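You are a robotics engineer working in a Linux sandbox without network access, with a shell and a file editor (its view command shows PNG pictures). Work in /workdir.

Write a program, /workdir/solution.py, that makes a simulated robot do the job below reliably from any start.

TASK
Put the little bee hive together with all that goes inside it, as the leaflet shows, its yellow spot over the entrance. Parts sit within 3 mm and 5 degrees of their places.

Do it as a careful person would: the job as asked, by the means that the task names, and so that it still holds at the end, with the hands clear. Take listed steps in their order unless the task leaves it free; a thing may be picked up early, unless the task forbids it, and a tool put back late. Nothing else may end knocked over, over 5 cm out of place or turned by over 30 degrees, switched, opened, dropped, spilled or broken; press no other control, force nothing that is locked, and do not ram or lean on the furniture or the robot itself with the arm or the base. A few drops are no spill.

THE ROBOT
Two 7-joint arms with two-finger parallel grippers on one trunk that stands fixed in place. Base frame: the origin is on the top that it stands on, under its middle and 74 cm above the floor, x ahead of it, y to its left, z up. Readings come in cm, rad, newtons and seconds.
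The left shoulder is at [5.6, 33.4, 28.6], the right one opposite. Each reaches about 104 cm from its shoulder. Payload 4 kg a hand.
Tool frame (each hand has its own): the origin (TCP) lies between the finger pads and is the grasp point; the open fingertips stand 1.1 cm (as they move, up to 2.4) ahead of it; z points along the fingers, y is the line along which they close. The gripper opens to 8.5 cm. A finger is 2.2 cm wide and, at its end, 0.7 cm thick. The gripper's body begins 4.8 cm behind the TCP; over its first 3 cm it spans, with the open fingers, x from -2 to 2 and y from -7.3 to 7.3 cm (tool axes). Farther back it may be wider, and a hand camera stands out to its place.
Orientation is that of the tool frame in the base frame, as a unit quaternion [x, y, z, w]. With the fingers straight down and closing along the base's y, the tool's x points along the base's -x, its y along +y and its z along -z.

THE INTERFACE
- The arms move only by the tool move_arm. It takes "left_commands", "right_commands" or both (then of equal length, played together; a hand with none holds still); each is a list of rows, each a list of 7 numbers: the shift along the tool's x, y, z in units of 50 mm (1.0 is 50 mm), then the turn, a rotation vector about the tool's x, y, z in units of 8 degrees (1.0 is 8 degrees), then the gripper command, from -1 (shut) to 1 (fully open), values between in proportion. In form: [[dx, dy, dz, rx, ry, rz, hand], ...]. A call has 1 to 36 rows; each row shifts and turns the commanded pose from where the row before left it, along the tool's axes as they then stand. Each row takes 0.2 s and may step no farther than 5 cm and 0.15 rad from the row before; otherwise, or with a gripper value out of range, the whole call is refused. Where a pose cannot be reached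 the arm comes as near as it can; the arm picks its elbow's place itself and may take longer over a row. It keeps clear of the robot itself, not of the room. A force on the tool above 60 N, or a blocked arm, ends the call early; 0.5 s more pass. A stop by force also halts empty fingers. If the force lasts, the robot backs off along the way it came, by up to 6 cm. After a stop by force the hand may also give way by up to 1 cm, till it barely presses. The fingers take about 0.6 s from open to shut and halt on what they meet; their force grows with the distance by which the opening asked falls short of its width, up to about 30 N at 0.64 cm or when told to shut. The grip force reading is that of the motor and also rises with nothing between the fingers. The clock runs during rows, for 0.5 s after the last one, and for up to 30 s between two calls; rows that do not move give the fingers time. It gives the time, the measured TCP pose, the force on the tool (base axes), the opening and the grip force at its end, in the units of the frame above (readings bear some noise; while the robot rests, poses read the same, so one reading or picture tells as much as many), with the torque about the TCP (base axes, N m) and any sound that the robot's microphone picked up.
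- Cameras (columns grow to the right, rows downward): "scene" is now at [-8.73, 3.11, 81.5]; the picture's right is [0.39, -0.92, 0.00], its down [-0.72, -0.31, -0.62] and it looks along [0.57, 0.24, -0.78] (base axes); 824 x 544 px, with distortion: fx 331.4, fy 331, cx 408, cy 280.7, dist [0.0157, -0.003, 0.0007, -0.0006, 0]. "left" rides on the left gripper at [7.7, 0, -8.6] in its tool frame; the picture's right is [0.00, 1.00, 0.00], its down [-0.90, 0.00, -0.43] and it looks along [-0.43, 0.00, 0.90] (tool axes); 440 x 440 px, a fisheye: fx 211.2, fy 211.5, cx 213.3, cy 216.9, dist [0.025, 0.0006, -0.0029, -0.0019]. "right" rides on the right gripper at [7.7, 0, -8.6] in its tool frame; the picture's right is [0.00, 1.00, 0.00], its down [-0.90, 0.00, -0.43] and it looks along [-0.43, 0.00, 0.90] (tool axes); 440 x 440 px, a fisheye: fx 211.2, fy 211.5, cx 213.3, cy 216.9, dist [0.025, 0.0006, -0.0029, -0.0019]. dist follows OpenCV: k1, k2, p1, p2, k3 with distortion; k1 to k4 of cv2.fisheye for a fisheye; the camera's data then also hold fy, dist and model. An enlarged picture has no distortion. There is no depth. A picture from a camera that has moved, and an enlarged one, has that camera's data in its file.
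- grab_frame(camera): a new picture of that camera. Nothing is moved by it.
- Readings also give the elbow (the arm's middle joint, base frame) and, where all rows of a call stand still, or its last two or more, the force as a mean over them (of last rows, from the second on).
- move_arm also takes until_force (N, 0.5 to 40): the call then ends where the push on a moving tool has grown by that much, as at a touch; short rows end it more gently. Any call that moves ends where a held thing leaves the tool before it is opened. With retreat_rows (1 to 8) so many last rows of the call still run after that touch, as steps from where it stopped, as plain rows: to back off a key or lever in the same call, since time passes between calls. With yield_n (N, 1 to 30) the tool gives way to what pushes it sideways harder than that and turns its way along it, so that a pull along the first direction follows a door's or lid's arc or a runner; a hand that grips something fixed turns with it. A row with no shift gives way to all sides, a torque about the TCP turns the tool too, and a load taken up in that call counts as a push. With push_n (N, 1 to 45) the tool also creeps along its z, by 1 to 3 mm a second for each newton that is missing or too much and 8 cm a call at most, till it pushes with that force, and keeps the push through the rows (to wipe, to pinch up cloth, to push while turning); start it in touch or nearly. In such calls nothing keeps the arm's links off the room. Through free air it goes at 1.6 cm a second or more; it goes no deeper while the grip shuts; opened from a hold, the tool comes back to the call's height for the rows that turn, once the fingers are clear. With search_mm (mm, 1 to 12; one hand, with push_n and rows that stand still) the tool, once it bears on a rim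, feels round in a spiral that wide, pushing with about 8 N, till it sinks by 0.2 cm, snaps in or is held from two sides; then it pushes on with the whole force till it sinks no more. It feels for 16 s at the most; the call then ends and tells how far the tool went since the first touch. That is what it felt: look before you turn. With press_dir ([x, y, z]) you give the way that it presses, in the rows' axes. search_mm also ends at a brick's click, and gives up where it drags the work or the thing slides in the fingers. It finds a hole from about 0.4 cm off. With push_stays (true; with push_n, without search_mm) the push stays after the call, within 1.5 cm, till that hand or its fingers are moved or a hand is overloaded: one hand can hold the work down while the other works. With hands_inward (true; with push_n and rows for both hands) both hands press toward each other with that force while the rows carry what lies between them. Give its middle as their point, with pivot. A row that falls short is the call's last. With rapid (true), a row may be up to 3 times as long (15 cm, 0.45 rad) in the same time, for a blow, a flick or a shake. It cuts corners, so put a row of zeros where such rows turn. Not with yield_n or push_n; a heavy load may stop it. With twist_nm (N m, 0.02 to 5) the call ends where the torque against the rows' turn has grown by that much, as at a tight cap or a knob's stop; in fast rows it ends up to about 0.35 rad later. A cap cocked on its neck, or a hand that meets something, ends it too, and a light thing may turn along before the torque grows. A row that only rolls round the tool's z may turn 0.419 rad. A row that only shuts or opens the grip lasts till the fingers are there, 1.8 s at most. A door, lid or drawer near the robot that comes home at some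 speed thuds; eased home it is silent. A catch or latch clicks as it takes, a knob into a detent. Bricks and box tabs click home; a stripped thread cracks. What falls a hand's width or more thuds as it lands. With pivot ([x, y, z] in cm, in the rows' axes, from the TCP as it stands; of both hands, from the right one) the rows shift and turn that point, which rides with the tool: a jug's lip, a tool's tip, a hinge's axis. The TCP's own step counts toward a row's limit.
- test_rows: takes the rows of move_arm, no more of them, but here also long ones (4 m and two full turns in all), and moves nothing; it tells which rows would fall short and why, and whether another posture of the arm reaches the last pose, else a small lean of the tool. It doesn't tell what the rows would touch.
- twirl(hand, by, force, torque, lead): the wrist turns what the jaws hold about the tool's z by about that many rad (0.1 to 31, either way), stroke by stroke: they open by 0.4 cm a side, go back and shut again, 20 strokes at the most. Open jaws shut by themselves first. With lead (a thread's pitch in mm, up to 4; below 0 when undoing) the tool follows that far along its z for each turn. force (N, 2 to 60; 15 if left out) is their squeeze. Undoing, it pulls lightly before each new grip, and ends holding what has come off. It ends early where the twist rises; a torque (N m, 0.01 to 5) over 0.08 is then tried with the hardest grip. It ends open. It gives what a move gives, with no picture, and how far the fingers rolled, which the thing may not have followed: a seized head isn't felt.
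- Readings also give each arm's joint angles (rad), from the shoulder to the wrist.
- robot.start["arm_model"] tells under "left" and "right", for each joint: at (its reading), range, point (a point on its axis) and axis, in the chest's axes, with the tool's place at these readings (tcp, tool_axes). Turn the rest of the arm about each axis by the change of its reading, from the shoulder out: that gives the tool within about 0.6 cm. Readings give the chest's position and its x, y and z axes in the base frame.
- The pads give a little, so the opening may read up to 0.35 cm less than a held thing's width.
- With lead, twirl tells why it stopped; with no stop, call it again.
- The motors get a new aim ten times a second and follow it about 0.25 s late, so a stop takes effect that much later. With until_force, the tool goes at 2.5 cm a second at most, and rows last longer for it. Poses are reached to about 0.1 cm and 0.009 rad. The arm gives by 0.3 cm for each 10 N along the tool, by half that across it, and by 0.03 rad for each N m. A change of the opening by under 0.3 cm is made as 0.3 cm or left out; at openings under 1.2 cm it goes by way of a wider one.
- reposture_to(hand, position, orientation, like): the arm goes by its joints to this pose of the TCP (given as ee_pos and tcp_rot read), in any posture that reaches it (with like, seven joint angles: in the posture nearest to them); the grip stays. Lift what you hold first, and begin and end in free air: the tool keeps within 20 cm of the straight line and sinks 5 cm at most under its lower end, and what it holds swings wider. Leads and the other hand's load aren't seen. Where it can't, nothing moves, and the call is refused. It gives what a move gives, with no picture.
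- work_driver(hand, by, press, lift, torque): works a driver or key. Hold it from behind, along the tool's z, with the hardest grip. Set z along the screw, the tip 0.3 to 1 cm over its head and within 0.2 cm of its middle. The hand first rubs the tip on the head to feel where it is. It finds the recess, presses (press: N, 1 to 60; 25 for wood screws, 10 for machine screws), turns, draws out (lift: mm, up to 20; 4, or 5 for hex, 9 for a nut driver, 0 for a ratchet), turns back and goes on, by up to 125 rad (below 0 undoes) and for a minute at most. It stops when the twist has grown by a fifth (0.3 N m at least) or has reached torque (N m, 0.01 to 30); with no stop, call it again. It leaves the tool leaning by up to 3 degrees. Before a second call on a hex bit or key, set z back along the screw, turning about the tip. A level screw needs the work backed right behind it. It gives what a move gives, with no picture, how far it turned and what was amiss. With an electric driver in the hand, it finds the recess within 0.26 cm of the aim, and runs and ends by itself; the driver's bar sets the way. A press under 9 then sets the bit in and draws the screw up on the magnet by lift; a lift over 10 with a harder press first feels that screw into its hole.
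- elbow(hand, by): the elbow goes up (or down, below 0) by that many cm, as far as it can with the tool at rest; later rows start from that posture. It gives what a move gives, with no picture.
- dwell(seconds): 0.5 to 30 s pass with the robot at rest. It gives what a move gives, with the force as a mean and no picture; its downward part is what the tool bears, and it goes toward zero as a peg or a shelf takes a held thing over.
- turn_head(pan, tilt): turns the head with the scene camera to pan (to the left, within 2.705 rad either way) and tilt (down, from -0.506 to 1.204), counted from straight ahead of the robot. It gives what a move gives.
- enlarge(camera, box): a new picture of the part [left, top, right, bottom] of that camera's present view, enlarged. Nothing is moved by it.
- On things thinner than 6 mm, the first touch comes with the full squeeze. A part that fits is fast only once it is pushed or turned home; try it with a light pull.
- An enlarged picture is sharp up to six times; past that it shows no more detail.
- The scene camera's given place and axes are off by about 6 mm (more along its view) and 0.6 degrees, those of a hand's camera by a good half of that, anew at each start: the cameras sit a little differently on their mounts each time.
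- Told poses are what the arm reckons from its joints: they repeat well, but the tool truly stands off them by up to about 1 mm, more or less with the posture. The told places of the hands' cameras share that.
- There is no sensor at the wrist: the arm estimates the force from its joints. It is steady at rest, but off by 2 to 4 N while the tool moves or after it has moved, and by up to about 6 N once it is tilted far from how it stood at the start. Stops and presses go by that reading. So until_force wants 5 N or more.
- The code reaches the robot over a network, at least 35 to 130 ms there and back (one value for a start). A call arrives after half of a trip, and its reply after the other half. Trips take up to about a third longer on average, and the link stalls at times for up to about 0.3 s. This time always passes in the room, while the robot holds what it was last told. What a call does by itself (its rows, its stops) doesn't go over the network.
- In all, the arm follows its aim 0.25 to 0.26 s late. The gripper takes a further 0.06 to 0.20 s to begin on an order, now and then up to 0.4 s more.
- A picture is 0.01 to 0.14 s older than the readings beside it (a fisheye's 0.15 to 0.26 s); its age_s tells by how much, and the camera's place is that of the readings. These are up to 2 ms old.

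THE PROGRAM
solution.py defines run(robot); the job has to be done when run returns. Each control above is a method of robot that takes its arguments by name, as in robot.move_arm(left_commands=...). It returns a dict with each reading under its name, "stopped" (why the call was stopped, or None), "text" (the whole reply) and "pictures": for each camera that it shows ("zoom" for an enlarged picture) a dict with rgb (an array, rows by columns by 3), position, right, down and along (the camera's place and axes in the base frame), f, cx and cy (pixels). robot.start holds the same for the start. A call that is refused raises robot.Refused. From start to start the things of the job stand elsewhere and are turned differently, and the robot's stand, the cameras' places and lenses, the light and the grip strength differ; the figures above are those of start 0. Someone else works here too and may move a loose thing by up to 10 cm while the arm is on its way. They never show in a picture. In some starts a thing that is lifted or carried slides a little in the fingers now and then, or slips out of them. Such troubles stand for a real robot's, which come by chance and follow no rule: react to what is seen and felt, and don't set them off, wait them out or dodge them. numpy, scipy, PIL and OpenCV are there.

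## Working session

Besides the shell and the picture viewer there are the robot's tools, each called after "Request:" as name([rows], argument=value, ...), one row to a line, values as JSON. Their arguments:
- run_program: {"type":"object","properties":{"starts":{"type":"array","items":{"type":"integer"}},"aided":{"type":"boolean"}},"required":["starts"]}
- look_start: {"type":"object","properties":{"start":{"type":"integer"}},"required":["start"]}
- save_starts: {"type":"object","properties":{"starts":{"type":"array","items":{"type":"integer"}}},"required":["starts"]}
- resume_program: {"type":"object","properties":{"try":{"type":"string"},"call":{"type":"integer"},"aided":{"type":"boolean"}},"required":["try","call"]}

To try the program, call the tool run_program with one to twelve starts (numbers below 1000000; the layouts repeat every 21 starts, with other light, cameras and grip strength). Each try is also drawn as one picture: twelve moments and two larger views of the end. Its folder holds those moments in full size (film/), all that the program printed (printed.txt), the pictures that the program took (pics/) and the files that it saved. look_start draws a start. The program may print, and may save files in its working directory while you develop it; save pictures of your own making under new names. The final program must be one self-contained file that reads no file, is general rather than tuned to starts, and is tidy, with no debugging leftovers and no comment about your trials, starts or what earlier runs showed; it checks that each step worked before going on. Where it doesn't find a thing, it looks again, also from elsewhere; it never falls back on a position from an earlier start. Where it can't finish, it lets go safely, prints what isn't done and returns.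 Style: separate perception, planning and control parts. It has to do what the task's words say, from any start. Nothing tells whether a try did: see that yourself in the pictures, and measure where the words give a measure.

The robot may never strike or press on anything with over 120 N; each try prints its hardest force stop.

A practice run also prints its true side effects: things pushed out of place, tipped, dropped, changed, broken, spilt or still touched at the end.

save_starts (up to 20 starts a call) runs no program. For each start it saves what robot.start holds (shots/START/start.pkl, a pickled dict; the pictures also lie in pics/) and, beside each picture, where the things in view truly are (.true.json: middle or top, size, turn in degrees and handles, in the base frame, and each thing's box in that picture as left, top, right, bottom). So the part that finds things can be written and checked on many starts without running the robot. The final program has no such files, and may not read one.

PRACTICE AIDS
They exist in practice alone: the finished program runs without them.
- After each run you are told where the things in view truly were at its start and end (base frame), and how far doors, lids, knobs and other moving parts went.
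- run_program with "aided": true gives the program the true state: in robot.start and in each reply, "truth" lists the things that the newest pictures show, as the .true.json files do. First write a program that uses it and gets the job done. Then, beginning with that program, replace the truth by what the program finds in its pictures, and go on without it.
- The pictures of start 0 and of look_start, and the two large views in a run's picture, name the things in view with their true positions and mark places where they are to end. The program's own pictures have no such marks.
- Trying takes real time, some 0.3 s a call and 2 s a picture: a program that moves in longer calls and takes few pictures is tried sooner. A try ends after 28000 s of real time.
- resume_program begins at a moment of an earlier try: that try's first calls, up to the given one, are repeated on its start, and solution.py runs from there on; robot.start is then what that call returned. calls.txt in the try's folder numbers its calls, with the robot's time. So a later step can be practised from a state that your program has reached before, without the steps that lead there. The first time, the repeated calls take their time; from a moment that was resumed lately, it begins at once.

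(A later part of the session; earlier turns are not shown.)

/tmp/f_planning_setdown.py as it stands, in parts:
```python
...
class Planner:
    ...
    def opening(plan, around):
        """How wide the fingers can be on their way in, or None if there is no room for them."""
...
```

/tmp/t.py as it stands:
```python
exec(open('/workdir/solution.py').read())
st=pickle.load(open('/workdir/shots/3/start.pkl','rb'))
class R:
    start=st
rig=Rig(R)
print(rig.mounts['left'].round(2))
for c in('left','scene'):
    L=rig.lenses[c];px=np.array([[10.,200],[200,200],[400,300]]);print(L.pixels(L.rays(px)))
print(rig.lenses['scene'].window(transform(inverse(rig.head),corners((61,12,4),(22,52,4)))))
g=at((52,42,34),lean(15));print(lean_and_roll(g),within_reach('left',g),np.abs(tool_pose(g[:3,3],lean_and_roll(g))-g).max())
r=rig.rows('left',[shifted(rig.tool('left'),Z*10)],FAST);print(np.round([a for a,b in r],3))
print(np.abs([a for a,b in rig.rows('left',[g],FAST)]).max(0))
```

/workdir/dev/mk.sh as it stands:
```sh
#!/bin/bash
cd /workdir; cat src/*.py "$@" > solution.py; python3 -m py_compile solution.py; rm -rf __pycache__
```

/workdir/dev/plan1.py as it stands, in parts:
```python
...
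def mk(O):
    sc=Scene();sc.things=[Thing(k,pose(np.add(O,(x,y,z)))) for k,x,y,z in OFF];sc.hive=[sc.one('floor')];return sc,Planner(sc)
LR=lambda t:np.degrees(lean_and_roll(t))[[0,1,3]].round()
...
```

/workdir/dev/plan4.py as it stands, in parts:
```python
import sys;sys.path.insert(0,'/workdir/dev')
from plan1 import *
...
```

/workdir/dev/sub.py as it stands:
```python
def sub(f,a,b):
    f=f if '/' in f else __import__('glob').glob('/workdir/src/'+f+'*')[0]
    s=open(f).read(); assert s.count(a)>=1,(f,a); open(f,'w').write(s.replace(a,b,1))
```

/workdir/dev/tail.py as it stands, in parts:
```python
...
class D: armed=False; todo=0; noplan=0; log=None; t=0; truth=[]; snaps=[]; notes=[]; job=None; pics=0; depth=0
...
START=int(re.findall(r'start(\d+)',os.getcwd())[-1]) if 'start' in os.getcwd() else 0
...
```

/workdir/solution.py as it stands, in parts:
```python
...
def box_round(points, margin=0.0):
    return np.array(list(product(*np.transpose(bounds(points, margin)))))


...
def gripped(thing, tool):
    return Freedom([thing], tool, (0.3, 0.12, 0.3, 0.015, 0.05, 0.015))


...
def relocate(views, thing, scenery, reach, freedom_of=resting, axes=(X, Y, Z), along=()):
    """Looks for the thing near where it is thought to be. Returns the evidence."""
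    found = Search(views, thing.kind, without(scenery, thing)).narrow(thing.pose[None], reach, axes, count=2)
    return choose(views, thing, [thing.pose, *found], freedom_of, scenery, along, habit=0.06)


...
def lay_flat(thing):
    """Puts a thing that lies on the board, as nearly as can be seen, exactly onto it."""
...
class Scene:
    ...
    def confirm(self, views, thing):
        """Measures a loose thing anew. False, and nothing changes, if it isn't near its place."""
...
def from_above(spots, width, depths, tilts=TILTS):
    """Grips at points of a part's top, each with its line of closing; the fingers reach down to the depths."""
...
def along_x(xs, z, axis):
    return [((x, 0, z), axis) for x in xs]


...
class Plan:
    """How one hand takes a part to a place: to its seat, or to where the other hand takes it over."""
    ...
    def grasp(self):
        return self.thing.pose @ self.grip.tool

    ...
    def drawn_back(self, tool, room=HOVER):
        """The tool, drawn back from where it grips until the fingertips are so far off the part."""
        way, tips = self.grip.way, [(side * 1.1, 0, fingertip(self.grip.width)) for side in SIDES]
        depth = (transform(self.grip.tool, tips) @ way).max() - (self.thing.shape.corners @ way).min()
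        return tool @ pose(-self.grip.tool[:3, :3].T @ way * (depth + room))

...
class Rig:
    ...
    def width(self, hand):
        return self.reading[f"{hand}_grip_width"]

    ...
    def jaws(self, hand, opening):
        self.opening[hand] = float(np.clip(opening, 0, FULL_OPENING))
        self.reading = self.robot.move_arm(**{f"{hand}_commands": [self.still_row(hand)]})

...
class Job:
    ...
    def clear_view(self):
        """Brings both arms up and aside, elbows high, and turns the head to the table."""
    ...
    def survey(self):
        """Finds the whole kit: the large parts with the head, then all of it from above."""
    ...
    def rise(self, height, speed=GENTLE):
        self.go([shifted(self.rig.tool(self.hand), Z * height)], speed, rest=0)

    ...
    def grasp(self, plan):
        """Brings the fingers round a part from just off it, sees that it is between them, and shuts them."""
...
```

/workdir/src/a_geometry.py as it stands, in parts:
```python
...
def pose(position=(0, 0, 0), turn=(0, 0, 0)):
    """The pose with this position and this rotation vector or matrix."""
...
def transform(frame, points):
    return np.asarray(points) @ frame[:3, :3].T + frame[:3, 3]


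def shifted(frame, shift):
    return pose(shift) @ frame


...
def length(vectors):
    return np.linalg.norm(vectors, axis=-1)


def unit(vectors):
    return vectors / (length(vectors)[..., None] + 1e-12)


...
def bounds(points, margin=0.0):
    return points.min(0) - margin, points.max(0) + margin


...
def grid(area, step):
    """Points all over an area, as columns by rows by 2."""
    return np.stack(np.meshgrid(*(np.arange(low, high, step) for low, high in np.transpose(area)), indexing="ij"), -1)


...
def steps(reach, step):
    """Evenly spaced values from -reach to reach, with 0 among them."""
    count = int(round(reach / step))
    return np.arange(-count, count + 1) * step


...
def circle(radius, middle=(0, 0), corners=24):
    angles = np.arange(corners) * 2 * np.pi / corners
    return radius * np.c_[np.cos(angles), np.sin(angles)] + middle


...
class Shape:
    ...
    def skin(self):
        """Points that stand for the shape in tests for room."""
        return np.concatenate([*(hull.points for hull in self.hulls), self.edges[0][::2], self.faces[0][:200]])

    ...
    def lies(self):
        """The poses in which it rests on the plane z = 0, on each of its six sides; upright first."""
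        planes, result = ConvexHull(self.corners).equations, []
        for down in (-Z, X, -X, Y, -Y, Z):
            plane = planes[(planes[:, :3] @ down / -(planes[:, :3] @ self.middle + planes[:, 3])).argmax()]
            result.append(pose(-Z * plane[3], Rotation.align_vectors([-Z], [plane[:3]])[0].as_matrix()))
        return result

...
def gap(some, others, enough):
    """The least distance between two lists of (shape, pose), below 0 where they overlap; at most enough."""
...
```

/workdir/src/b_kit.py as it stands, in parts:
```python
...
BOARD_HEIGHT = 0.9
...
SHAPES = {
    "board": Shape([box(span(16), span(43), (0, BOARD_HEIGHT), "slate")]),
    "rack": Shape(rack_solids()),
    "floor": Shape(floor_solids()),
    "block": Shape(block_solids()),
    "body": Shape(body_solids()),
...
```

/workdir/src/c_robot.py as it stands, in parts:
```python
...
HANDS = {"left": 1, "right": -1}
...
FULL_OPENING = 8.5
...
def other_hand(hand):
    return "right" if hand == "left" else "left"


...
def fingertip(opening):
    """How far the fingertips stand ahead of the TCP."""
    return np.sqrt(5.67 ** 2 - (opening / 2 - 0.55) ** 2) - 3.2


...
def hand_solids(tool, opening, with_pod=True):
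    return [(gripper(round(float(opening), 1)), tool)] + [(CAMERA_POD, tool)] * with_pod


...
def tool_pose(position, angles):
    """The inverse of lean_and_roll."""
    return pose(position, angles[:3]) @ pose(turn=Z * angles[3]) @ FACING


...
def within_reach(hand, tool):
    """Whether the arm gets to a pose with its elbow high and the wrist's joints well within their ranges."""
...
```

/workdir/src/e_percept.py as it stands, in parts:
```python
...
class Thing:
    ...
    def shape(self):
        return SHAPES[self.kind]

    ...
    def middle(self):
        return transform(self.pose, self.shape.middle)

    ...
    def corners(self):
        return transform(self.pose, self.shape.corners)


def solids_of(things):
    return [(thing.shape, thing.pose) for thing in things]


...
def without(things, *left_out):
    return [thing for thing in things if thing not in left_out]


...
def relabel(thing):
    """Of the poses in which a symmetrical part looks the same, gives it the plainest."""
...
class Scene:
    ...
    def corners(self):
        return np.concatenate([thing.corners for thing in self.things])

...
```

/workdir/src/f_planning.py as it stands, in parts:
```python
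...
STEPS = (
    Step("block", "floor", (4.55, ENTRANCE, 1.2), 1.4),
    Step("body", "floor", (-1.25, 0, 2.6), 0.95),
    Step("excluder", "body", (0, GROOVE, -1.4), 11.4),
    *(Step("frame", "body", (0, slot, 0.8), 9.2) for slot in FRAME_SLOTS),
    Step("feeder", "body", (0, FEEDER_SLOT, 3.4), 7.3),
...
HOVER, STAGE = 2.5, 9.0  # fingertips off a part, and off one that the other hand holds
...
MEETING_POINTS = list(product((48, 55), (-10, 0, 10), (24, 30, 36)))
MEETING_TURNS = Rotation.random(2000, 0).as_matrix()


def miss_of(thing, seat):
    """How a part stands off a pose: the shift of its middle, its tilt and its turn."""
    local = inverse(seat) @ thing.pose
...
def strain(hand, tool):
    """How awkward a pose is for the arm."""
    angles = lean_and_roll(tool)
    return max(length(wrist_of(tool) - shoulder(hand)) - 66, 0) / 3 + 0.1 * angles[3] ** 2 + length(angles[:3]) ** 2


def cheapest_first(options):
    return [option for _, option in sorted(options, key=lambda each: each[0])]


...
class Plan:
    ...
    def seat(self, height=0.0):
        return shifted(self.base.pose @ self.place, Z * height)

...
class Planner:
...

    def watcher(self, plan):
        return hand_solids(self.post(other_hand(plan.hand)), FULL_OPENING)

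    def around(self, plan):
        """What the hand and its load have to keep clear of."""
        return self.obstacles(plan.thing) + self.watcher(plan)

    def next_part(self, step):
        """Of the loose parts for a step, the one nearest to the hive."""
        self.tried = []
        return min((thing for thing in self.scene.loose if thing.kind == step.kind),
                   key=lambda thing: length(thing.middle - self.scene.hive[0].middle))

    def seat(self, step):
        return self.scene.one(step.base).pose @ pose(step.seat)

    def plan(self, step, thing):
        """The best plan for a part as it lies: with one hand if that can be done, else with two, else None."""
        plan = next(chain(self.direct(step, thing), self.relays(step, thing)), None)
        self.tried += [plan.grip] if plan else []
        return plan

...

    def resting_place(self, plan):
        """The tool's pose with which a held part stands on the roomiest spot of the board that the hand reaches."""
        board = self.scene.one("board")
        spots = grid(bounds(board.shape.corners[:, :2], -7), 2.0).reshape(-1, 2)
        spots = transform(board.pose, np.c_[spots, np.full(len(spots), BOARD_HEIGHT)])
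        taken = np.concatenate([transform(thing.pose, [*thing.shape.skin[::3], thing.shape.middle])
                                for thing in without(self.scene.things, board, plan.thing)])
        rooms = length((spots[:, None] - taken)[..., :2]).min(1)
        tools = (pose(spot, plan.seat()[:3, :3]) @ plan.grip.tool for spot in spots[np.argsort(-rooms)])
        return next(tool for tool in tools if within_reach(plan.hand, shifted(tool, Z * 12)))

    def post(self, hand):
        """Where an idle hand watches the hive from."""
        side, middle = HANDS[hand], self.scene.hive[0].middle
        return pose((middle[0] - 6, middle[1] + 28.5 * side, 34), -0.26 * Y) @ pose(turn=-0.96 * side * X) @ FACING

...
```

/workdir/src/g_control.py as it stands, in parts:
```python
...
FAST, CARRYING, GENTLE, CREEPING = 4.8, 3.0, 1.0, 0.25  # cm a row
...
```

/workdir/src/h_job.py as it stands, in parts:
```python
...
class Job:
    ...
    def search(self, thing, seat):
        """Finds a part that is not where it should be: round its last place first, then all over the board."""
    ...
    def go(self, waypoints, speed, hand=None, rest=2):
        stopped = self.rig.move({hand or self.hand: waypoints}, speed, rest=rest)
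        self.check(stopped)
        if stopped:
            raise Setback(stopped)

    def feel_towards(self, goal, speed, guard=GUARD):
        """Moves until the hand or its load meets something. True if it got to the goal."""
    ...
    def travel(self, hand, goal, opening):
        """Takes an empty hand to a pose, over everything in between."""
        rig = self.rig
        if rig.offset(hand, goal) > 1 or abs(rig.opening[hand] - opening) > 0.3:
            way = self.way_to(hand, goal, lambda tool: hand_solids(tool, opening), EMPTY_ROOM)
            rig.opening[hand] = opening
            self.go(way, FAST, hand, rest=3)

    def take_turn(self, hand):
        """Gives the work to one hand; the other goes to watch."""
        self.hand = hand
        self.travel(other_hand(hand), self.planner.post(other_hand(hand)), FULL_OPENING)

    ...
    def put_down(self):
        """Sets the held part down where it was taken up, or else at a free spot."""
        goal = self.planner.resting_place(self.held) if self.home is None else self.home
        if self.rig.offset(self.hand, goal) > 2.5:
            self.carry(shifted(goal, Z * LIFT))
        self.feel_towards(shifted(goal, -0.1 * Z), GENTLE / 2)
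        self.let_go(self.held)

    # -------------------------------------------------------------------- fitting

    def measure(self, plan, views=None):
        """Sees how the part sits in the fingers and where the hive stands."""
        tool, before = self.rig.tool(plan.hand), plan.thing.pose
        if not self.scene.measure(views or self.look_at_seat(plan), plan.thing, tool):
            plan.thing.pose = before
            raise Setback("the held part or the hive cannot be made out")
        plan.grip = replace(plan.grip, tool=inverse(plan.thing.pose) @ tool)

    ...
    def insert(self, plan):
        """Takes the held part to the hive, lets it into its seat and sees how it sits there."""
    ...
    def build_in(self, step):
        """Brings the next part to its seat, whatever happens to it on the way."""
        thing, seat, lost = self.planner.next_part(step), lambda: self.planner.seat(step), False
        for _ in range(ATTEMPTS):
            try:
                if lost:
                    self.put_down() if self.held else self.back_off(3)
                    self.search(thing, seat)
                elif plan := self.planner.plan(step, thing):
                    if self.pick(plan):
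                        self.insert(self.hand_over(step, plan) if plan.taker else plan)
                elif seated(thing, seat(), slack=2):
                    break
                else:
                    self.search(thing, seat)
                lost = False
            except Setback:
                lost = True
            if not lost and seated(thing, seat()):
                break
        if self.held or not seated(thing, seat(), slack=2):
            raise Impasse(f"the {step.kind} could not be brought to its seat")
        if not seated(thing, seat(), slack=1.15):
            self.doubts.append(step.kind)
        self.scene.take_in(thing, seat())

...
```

```bash
cd /workdir; cat > /tmp/e.py <<'E'
import sys;sys.path.insert(0,'/workdir/dev')
from sub import sub
sub('f','''MEETING_TURNS = Rotation.random(2000, 0).as_matrix()
''','''MEETING_TURNS = Rotation.random(2000, 0).as_matrix()
SHOVES = [(*shift, 0) for distance in (4, 8, 13) for shift in circle(distance, corners=12)]
SHOVING_TOOLS = [tool_pose((0, 0, 0), np.array([*lean, 0, roll])) for roll in steps(2.4, 0.8)
                 for lean in ((0, 0), *circle(0.3, corners=8), *circle(0.6, corners=8))]
''')
old=open('/workdir/src/f_planning.py').read()
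a=old.index('    def resting_place(self, plan):');b=old.index('    def post(self, hand):')
sub('f',old[a:b],'''    def rooms(self, thing, spots):
        """How far each spot is from the other things that rise above it; tall ones count as nearer."""
        taken = np.concatenate([transform(other.pose, other.shape.skin[::2]) for other in without(self.scene.things, thing)])
        lines = taken - spots[:, None]
        return np.where(lines[..., 2] > 0.3, length(lines[..., :2]) - 0.3 * lines[..., 2], np.inf).min(1)

    def resting_place(self, plan):
        """The tool's pose with which a held part stands on the roomiest spot of the board that the hand reaches."""
        board = self.scene.one("board")
        spots = grid(bounds(board.shape.corners[:, :2], -7), 2.0).reshape(-1, 2)
        spots = transform(board.pose, np.c_[spots, np.full(len(spots), BOARD_HEIGHT)])
        spots = spots[np.argsort(-self.rooms(plan.thing, spots))]
        tools = (pose(spot, plan.seat()[:3, :3]) @ plan.grip.tool for spot in spots)
        return next(tool for tool in tools if within_reach(plan.hand, shifted(tool, Z * 12)))

    def shove(self, thing):
        """A hand and the waypoints along which its shut fingers push a hemmed-in part to more room, or None."""
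        foot = np.append(thing.middle[:2], thing.corners[:, 2].min())
        low, high = bounds(self.scene.hive[0].corners if foot[2] > 8 else self.scene.one("board").corners, -3)
        shifts = np.array([shift for shift in SHOVES if ((low < foot + shift) & (foot + shift < high))[:2].all()] or [0 * Z])
        obstacles = self.obstacles(thing)
        for shift in shifts[np.argsort(0.2 * length(shifts) - np.minimum(self.rooms(thing, foot + shifts), 7))]:
            if all(gap([(thing.shape, shifted(thing.pose, some + 0.2 * Z))], obstacles, 0) > -0.1
                   for some in np.linspace(0 * Z, shift, 12)):
                if found := next(self.pushes(thing, foot, shift), None):
                    return found
        return None

    def pushes(self, thing, foot, shift):
        """The hands and waypoints with which shut fingers come down behind a part, push it and go up again."""
        way = unit(shift)
        behind = foot + way * (((thing.corners - foot) @ way).min() - 1.5)
        reach = pose(-Z * (np.ptp(thing.corners[:, 2]) + HOVER))
        options = []
        for hand, tool in product(HANDS, SHOVING_TOOLS):
            start = shifted(tool, behind - tool[:3, 2] * fingertip(0) + Z * (0.2 + np.abs(tool[2, :2]) @ (1.1, 0.7)))
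            end = shifted(start, shift + 0.6 * way)
            path = [start @ reach, start, end, shifted(end, -way) @ reach]
            if all(within_reach(hand, tool) for tool in path):
                options.append((strain(hand, start), (hand, path)))
        for hand, path in cheapest_first(options):
            around = self.obstacles(thing) + self.watcher(hand)
            legs = zip(path, path[1:], (around + solids_of([thing]), around, around))
            if all(gap(hand_solids(tool, 0), obstacles, 0.2) > 0.1
                   for one, other, obstacles in legs for tool in np.linspace(other, one, 6)):
                yield hand, path

''')
s=open('/workdir/src/f_planning.py').read()
s=s.replace('''    def watcher(self, plan):
        return hand_solids(self.post(other_hand(plan.hand)), FULL_OPENING)''','''    def watcher(self, hand):
        """The other hand at its post."""
        return hand_solids(self.post(other_hand(hand)), FULL_OPENING)''').replace('self.watcher(plan)','self.watcher(plan.hand)')
open('/workdir/src/f_planning.py','w').write(s)
sub('h','''    # -------------------------------------------------------------------- fitting
''','''    def shove(self, thing):
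        """Pushes a part that no grip can get at to where there is more room, if that can be done."""
        if found := self.planner.shove(thing):
            hand, (above, start, end, away) = found
            self.take_turn(hand)
            self.travel(hand, above, 0)
            if self.feel_towards(start, GENTLE / 2):
                self.feel_towards(end, GENTLE / 2)
            self.go([shifted(self.rig.tool(hand), (away - end)[:3, 3])], GENTLE)

    # -------------------------------------------------------------------- fitting
''')
sub('h','''                else:
                    self.search(thing, seat)
                lost = False''','''                else:
                    self.shove(thing)
                    self.search(thing, seat)
                lost = False''')
E
python3 /tmp/e.py
cat > dev/plan5.py <<'E'
import sys;sys.path.insert(0,'/workdir/dev')
from plan1 import *
rs=np.random.default_rng(int(sys.argv[1]));N=int(sys.argv[2])
def state(O,k):
    sc,P=mk(O)
    for st in STEPS[:k]:
        th=P.next_part(st);th.pose=P.seat(st);sc.hive.append(th)
    return sc,P
for arg in sys.argv[3:]:
  k,li=map(int,arg.split(','));st=STEPS[k];lie=SHAPES[st.kind].lies[li];ok=0
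  for n in range(N):
    O=[(63,13,0),(58,13,0),(58,18,0)][n%3];sc,P=state(O,k);th=P.next_part(st);home=th.middle
    for _ in range(300):
        c=home+(P.seat(st)[:3,3]-home)*rs.uniform(0,1)+rs.normal(0,4,3);c[2]=BOARD_HEIGHT;h=rs.uniform(0,2*np.pi)
        th.pose=pose(c,Z*h)@pose(-transform(lie,th.shape.middle)*(1,1,0))@lie
        if (abs((th.middle-O)[:2])<(15,42)).all() and gap(solids_of([th]),solids_of(t for t in sc.things if t is not th and t.kind!='board'),1)>0.2: break
    relabel(th);out=''
    for rep in range(3):
        if P.plan(st,th): out+=' OK';break
        t0=time.time();f=P.shove(th);out+=' %s'%(th.middle-O)[:2].round(1)
        if not f: out+=' NOSHOVE %.0fs'%(time.time()-t0);break
        sh=(f[1][2]-f[1][1])[:3,3];sh=sh-.6*unit(sh);out+=' %s%s%s %.0fs'%(f[0][0],sh[:2].round(),LR(f[1][1]),time.time()-t0);th.pose=shifted(th.pose,sh)
    if out==' OK': ok+=1
    else: print(st.kind,li,O,out,flush=True)
  print(st.kind,li,'ok at once',ok,'of',N,flush=True)
E
export OMP_NUM_THREADS=1 OPENBLAS_NUM_THREADS=1; (timeout 550 python3 dev/plan5.py 2 18 0,3 0,0 0,1 10,1 8,0 8,3 > /tmp/a.txt 2>&1 &); timeout 550 python3 dev/plan5.py 1 18 11,1; sleep 100; cat /tmp/a.txt
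```

```text
plug 1 (63, 13, 0)  [5.8 1.9] l[ 0. 13.][ 0. -0.  0.] 2s OK
plug 1 (58, 18, 0)  [6.9 3.2] l[ 4. -7.][ 0. -0.  0.] 0s OK
plug 1 (63, 13, 0)  [13.8  1.8] l[-2. -3.][ -0. -17.   0.] 0s [11.8 -1.7] l[ 0. -4.][ -0. -17.   0.] 0s [11.8 -5.7] l[ 0. -4.][ -0. -17.   0.] 0s
plug 1 (63, 13, 0)  [9.3 0.3] l[ 2. -3.][-17.   0.  -0.] 0s [11.3 -3.2] l[ 0. -4.][ -0. -17.   0.] 0s [11.3 -7.2] l[ 0. -4.][ -0. -17.   0.] 0s
plug 1 (58, 13, 0)  [ 6.1 -0.5] l[ 0. -4.][-17.   0.  -0.] 2s OK
plug 1 (63, 13, 0)  [5.7 3.5] l[ 0. 13.][ 0. -0.  0.] 1s OK
plug 1 ok at once 12 of 18
block 3 (63, 13, 0)  [  4.2 -14.2] NOSHOVE 2s
block 3 ok at once 17 of 18
block 0 ok at once 18 of 18
block 1 ok at once 18 of 18
cork 1 ok at once 18 of 18
fondant 0 ok at once 18 of 18
fondant 3 ok at once 18 of 18
```

```bash
cd /workdir; cat > /tmp/e.py <<'E'
import sys;sys.path.insert(0,'/workdir/dev')
from sub import sub
sub('f','''        obstacles = self.obstacles(thing)
        for shift in shifts[np.argsort(0.2 * length(shifts) - np.minimum(self.rooms(thing, foot + shifts), 7))]:
''','''        ends, obstacles = foot + shifts, self.obstacles(thing)
        costs = 0.2 * length(shifts) + np.maximum(ends[:, 0] - EASY_REACH, 0) - np.minimum(self.rooms(thing, ends), 7)
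        for shift in shifts[np.argsort(costs)]:
''')
sub('f','''MEETING_POINTS =''','''EASY_REACH = 71.0  # ahead of the robot, with the fingers straight down
MEETING_POINTS =''')
E
python3 /tmp/e.py
export OMP_NUM_THREADS=1 OPENBLAS_NUM_THREADS=1; (timeout 550 python3 dev/plan5.py 3 24 11,1 > /tmp/a.txt 2>&1 &); timeout 550 python3 dev/plan5.py 1 18 11,1; sleep 60; cat /tmp/a.txt; python3 dev/plan1.py | cut -c1-150 | head -16; dev/mk.sh dev/tail.py; python3 dev/lint.py
```

```text
plug 1 (63, 13, 0)  [5.8 1.9] l[ 0. 13.][ 0. -0.  0.] 1s OK
plug 1 (58, 18, 0)  [6.9 3.2] l[ 4. -7.][ 0. -0.  0.] 0s OK
plug 1 (63, 13, 0)  [13.8  1.8] l[-4. -7.][ -0. -17.   0.] 0s [ 9.8 -5.1] l[ 0. -4.][-12. -12.   0.] 0s [ 9.8 -9.1] l[-2. -3.][-12. -12.   0.] 0s
plug 1 (63, 13, 0)  [9.3 0.3] l[-2.  3.][-17.   0.  -0.] 1s [7.3 3.7] l[ 0. 13.][ 0. -0.  0.] 0s OK
plug 1 (58, 13, 0)  [ 6.1 -0.5] l[ 0. -4.][-17.   0.  -0.] 3s OK
plug 1 (63, 13, 0)  [5.7 3.5] l[ 0. 13.][ 0. -0.  0.] 1s OK
plug 1 ok at once 12 of 18
plug 1 (63, 13, 0)  [ 9. -1.] l[ 0. -4.][ 12. -12.  -0.] 0s OK
plug 1 (58, 18, 0)  [6.1 1.6] l[2. 3.][  0.  17. -92.] 2s OK
plug 1 (58, 18, 0)  [ 6.4 -1.5] l[0. 4.][ 0. -0.  0.] 2s [6.4 2.5] l[ 0. 13.][ 0. -0.  0.] 2s OK
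plug 1 (63, 13, 0)  [ 7.3 -2. ] l[ 2. -3.][ 0. -0.  0.] 0s [ 9.3 -5.5] l[ 0. -4.][-12. -12.   0.] 0s [ 9.3 -9.5] l[-2. -3.][-34.   0.  -0.] 0s
plug 1 (58, 18, 0)  [9.5 2.7] l[ 2. -3.][ 0. -0. 46.] 1s OK
plug 1 (63, 13, 0)  [7.2 4. ] l[ 0. 13.][  0.  -0. -46.] 0s OK
plug 1 (63, 13, 0)  [6.5 4.4] l[ 0. 13.][ 0. -0.  0.] 0s OK
plug 1 (58, 18, 0)  [10.6  1.5] l[-3.  2.][ 12. -12.  -0.] 1s [7.1 3.5] l[ 4. -7.][ 0. -0.  0.] 0s OK
plug 1 ok at once 16 of 24
(63, 13, 0)
 block    left  True lean [-15.  -0. -90.] -> [-15.  -0. -90.] at [0.  0.6 2.9] open 3.20 drop 0.0 z [34, 10, 7] [9, 9, 9] wr 71 t 0.4 0.1 
 body     right True lean [  0.  -0. -90.] -> [  0.  -0. -90.] at [-5.8  0.   9.3] open 3.20 drop 0.0 z [34, 17, 16] [17, 17, 16] wr 68 t 0.2 0.1 
 excluder right True lean [  0. -23.   0.] -> [  0. -23.   0.] at [-0.6  0.  12.4] open 2.40 drop 0.0 z [21, 21, 18] [29, 29, 28] wr 69 t 0.2 0.1 
 frame    right True lean [  0. -15.   0.] -> [  0. -15.   0.] at [-0.5  0.  11.1] open 3.40 drop 1.6 z [22, 22, 16] [28, 28, 27] wr 70 t 0.3 0.1 
 frame    right True lean [ 0. -8.  0.] -> [ 0. -8.  0.] at [-0.2  0.  11. ] open 3.40 drop 1.1 z [22, 22, 16] [28, 28, 27] wr 71 t 0.2 0.2 
 frame    right True lean [ 0. -8.  0.] -> [ 0. -8.  0.] at [-0.2  0.  11. ] open 3.40 drop 1.1 z [22, 22, 16] [28, 28, 27] wr 69 t 0.3 0.2 
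 frame    right True lean [ 0. -8.  0.] -> [ 0. -8.  0.] at [-0.2  0.  11. ] open 3.40 drop 1.1 z [22, 22, 16] [28, 28, 27] wr 68 t 0.3 0.2 
 feeder   left  True lean [ 0. -0.  0.] -> [ 0. -0.  0.] at [0.  0.  8.2] open 6.20 drop 1.5 z [34, 15, 13] [25, 25, 25] wr 72 t 0.3 0.1 
 fondant  right True lean [  0. -23.   0.] -> [  0. -23.   0.] at [-0.7  0.   7.5] open 5.20 drop 2.4 z [34, 16, 13] [24, 24, 24] wr 69 t 0.3 0.2 
 crown    left  True lean [  0.  -0. -90.] -> [  0.  -0. -90.] at [-6.1  0.   4.5] open 2.60 drop 0.0 z [34, 13, 10] [21, 21, 21] wr 66 t 0.3 0.2 
 cork     left  True lean [ 0. -8.  0.] -> [ 0. -8.  0.] at [-0.3  0.   3.5] open 4.60 drop 0.0 z [25, 25, 8] [23, 23, 21] wr 70 t 0.6 0.2 
 plug     left  True lean [ 0. -8.  0.] -> [ 0. -8.  0.] at [-0.3  0.   5.3] open 4.20 drop 0.0 z [25, 25, 10] [25, 25, 23] wr 71 t 0.5 0.2 
 roof     left  True lean [  0.  -0. -90.] -> [  0.  -0. -90.] at [0.  0.  7.9] open 3.76 drop 0.0 z [25, 25, 13] [28, 28, 28] wr 63 t 0.2 0.2 
(58, 13, 0)
 block    left  True lean [  0.  -0. -90.] -> [  0.  -0. -90.] at [0.  0.  2.7] open 3.20 drop 0.0 z [34, 10, 7] [9, 9, 9] wr 69 t 0.2 0.1 
undefined []
unused []
unused attrs []
unknown attrs ['vertices', 'default_rng', 'equations', 'start', 'move_arm', 'reposture_to', 'turn_head', 'Refused', 'simplices', 'neighbors', 'points', 'enlarge', 'grab_frame']
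long lines [342, 1463] lines 2082
```

```bash
cd /workdir; sed -i 's/^EASY_REACH = 71.0/EASY_REACH = 69.0/' src/f_planning.py; sed -n '342p;1463p' solution.py; for f in runs/01[345]_*/log.txt; do awk -v f=${f:5:13} '/=====/{k=$3} /inspect|unseated/{ if (k=="fondant"||k=="feeder") print f,k,$0}' $f; done | cut -c1-130
```

```text
    return [(np.array(cell), "cell"), prism(2, (1.75, 2.5), circle(0.6), "yellow"), prism(2, (2.5, 3.8), circle(1.1), "yellow")]
            gap(plan.load(frame @ plan.grip.tool), self.around(giver) if plan is giver else self.obstacles(plan.thing), 4) == 4
013_start0/lo feeder  410.0  inspect [ 0.    0.05 -0.  ] tilt 0.1 turn 0.3 true [ 0.   -0.    0.05]
013_start1/lo feeder  420.2  inspect [-0.02  0.03 -0.02] tilt 0.1 turn 0.4 true [0.02 0.1  0.05]
013_start2/lo feeder  399.5  inspect [ 0.02 -0.01 -0.01] tilt 0.2 turn 0.5 true [0.06 0.   0.05]
013_start2/lo fondant  440.5  inspect [ 0.07 -0.15  0.06] tilt 0.7 turn 1.0 true [-0.  -0.1 -0. ]
013_start3/lo feeder  398.3  inspect [ 0.01  0.03 -0.02] tilt 0.1 turn 0.1 true [0.03 0.   0.05]
013_start3/lo fondant  440.2  inspect [0.23 0.03 0.05] tilt 1.3 turn 0.2 true [0.3 0.  0. ]
014_start4/lo feeder  531.4  inspect [ 0.02 -0.01 -0.01] tilt 0.1 turn 0.0 true [ 0.01 -0.1   0.05]
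014_start4/lo fondant  573.5  inspect [-0.24 -0.01  0.05] tilt 1.1 turn 1.1 true [0.2 0.  0. ]
014_start5/lo feeder  404.0  inspect [ 0.01  0.08 -0.  ] tilt 0.1 turn 0.4 true [0.08 0.   0.05]
014_start5/lo fondant  454.1  inspect [-0.07  0.05  0.12] tilt 2.6 turn 0.0 true [-0.1  0.1  0. ]
014_start6/lo feeder  418.6  inspect [0.03 0.01 0.01] tilt 0.1 turn 0.0 true [-0.05 -0.    0.05]
014_start6/lo fondant  463.4  inspect [-0.13  0.05  0.05] tilt 1.0 turn 0.4 true [ 0.2 -0.1  0. ]
014_start7/lo feeder  399.6  inspect [-0.01 -0.04 -0.01] tilt 0.2 turn 0.2 true [0.09 0.   0.05]
014_start7/lo fondant  441.8  inspect [-0.14  0.01  0.03] tilt 1.8 turn 0.7 true [ 0.1 -0.1  0. ]
015_start1016 feeder  637.4  inspect [-0.06 -0.01  0.01] tilt 0.1 turn 0.6 true [ 0.04 -0.    0.05]
015_start1016 fondant  746.6 !! unseated fondant [0.08 0.27 0.07] tilt 0.3 turn 0.1
```

```bash
cd /workdir; for r in 013_start3 014_start4 014_start6 014_start7; do echo $r; awk '/===== fondant/{p=1} /===== crown/{p=0} p' runs/$r/log.txt | grep -v -E 'refresh|confirm|> ' | sed 's/moved.*true/true/' | cut -c1-140 | tail -n 12; done
```

```text
013_start3
 427.9    settle [-0.05 -0.07 -0.07] 0.009
 427.9  align True
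 430.1    feel True [ 0.05 -0.04  0.01] F [-0.7  1.9 -1.5]
 432.9    feel True [-0.04  0.02  0.02] F [-0.7  0.5 -0.8]
 434.1    feel True [-0.02  0.01 -0.06] F [-0.1  0.8 -1.4]
 434.1   #64 measure True fondant [51.98 23.98 12.97] [-0.6  0.8  0.5] true [52.0, 24.1, 13.0] y89.0 t2 err [-0.02 -0.12 -0.03] cpu 2.0
 434.1    held miss [-0.05  0.01  2.32] tilt 1.1 turn 0.1 true [0.  0.1 2.3]
 437.3    settle [ 0.04 -0.02  0.06] 0.008
 437.3  align True
 437.3  lower True
 440.2   #65 measure True fondant [52.3  24.02 10.71] [1.3 0.1 0.5] true [52.3, 24.0, 10.7] y90.0 t0 err [0.   0.02 0.01] cpu 2.2
 440.2  inspect [0.23 0.03 0.05] tilt 1.3 turn 0.2 true [0.3 0.  0. ]
014_start4
 560.7    settle [ 0.05 -0.01 -0.04] 0.006
 560.7  align True
 563.0    feel True [ 0.01 -0.01 -0.01] F [ 0.   1.5 -1.1]
 565.7    feel True [0.   0.02 0.  ] F [ 0.6  0.2 -0.5]
 567.0    feel True [-0.07  0.05  0.03] F [ 0.9 -0.3  0.1]
 567.0   #75 measure True fondant [51.74 24.01 12.97] [  -1.4   -1.2 -179.1] true [51.8, 24.1, 13.0] y90.0 t1 err [-0.06 -0.09 -0.03] cpu 2.
 567.0    held miss [ 0.12 -0.06  2.32] tilt 1.2 turn 0.8 true [-0.1  0.1  2.3]
 570.4    settle [ 0.02 -0.04  0.03] 0.006
 570.4  align True
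 570.4  lower True
 573.5   #76 measure True fondant [52.08 23.96 10.7 ] [ -0.   -1.7 179. ] true [52.1, 24.0, 10.7] y89.0 t0 err [-0.02 -0.04 -0.  ] cpu 2.1
 573.5  inspect [-0.24 -0.01  0.05] tilt 1.1 turn 1.1 true [0.2 0.  0. ]
014_start6
 450.2    settle [ 0.01 -0.05 -0.  ] 0.005
 450.2  align True
 452.5    feel True [-0.    0.01 -0.04] F [ 1.1 -0.1 -2.3]
 455.2    feel True [-0.03  0.02  0.01] F [ 1.1  1.1 -2.5]
 456.5    feel True [ 0.07 -0.05 -0.06] F [-0.7  0.4 -1.5]
 456.5   #65 measure True fondant [52.07 23.96 12.98] [  1.2   1.4 179.6] true [52.1, 24.0, 13.1] y89.0 t2 err [-0.03 -0.04 -0.12] cpu 1.8
 456.5    held miss [-0.02  0.03  2.34] tilt 1.1 turn 0.2 true [0.1 0.  2.4]
 459.8    settle [-0.   -0.02  0.05] 0.006
 459.8  align True
 459.8  lower True
 463.4   #66 measure True fondant [52.18 23.96 10.69] [  0.5  -1.4 179.1] true [52.2, 23.9, 10.7] y89.0 t0 err [-0.02  0.06 -0.01] cpu 1.9
 463.4  inspect [-0.13  0.05  0.05] tilt 1.0 turn 0.4 true [ 0.2 -0.1  0. ]
014_start7
 429.8    settle [-0.06 -0.06 -0.05] 0.007
 429.8  align True
 432.0    feel True [ 0.03  0.01 -0.  ] F [ 0.9  0.  -1. ]
 434.7    feel True [-0.06  0.    0.02] F [ 1.5  0.9 -1.2]
 435.9    feel True [ 0.06 -0.01  0.06] F [ 1.3 -0.1 -1.7]
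 435.9   #64 measure True fondant [52.07 23.83 13.06] [  -1.7   -1.  -179.6] true [52.1, 24.0, 13.1] y90.0 t2 err [-0.03 -0.17 -0.04] cpu 1.
 435.9    held miss [-0.   -0.01  2.41] tilt 1.2 turn 0.4 true [0.  0.  2.4]
 438.9    settle [-0.04  0.03 -0.08] 0.006
 438.9  align True
 438.9  lower True
 441.8   #65 measure True fondant [52.18 23.83 10.68] [   1.6    2.4 -179.2] true [52.2, 23.9, 10.7] y92.0 t0 err [-0.02 -0.07 -0.02] cpu 1.
 441.8  inspect [-0.14  0.01  0.03] tilt 1.8 turn 0.7 true [ 0.1 -0.1  0. ]
```

```bash
cd /workdir; cat dev/mk.sh; cat > /tmp/x.py <<'E'

def _run(robot):
    job=Job(robot);job.clear_view();job.survey();sc=job.scene;th=sc.one('fondant');rig=job.rig
    V={2:[(t,d,0,0) for d in(1.9,1.3,1.0) for t in(23,15,0)]*2,3:[(23,d,x,0) for d in(1.9,1.3) for x in(-.8,-.4,0,.4,.8)]*2,
       4:[(t,1.9,0,s) for t in (23,8) for s in (0,1,2)]*3,6:[(t,d,0,0) for d in(1.5,.8) for t in(8,15,23)]*3}[START]
    for tilt,depth,x,slow in V:
        try:
            job.take_turn('left')
            G=from_above(along_x((x*np.sign(th.pose[0,0]),),6.8,Y),3.2,(depth,),np.radians([tilt,-tilt]))
            g=[g for g in G if (th.pose@g.tool)[0,2]>-.05 and (th.pose@g.tool)[0,0]>0][0]
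            plan=Plan(th,'left',g,sc.one('board'),opening=5.2)
            job.travel('left',plan.drawn_back(plan.grasp),5.2);job.grasp(plan);w,f=rig.width('left'),rig.reading['left_grasp_force']
            p0=th.middle;job.rise(depth+.45+1);job.go([shifted(rig.tool('left'),-Z)],.5)
            look=lambda:[job.look(c,box_round(th.corners,2)) for c in('left','right','scene')]
            vs=look();relocate(vs,th,sc.things,1.0,lambda t:gripped(t,rig.tool('left')),rig.tool('left')[:3,[0,2,1]].T)
            p1=th.middle;up=th.pose[:3,2]
            if slow==1: rig.jaws('left',rig.opening['left']+.31)
            job.held=None;rig.jaws('left',3.7 if slow<2 else 5.5)
            th.pose=shifted(th.pose,-Z*(p1[2]-4.3));lay_flat(th);th.pose=pose([*th.pose[:2,3],.9],Z*np.arctan2(th.pose[1,0],th.pose[0,0]));th.settled=True
            ok=sc.confirm(look(),th)
            print(tilt,depth,x,slow,'w %.2f f %.1f'%(w,f),'h %.2f'%(p1[2]-4.3),'lean',np.degrees(up[:2]).round(1),'shift',(th.middle-p1)[:2],ok)
            job.go([plan.drawn_back(rig.tool('left'))],1.5)
        except Setback as e: print(tilt,depth,x,slow,e);break
    D.notes=[]
E
cat dev/tail.py /tmp/x.py > /tmp/t.py; dev/mk.sh /tmp/t.py; tail -n 40 solution.py | head -20
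```

```text
#!/bin/bash
cd /workdir; cat src/*.py "$@" > solution.py; python3 -m py_compile solution.py; rm -rf __pycache__
        return p
    def build(s,st):
        D.todo=int(D.rs.uniform()<TORTURE.get(st.kind,0));D.noplan=0;n=len(s.scene.hive);th=s.planner.next_part(st)
        try: _build(s,st)
        except Impasse:
            NOTE('SKIP',st.kind)
            if st.kind in('body','feeder','crown') or s.held or gap(solids_of([th]),solids_of(s.scene.hive),1)<.3 and th.middle[2]>8: raise
            if st.kind=='frame': th.kind='wasted';SHAPES['wasted']=SHAPES['frame']
    Job.carry,Job.build_in,Planner.plan=carry,build,plan
    TORTURE=dict(block=1,body=.5,excluder=.5,frame=.4,feeder=1,fondant=1,crown=1,cork=1,plug=1,roof=1)
_run=run
def run(robot):
    D.log=open('log.txt','w'); 
    try: _run(Proxy(robot))
    except Exception: L(traceback.format_exc()); print(traceback.format_exc()[-700:])
    SAVE(); print('t %.0f pics %d cpu %.0f'%(D.t,D.pics,time.process_time())); print('\n'.join([n for n in D.notes if not re.search('heard|slipped out|SHORT',n)][:(40 if START>=1000 else 12)]))

def _run(robot):
    job=Job(robot);job.clear_view();job.survey();sc=job.scene;th=sc.one('fondant');rig=job.rig
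    V={2:[(t,d,0,0) for d in(1.9,1.3,1.0) for t in(23,15,0)]*2,3:[(23,d,x,0) for d in(1.9,1.3) for x in(-.8,-.4,0,.4,.8)]*2,
```

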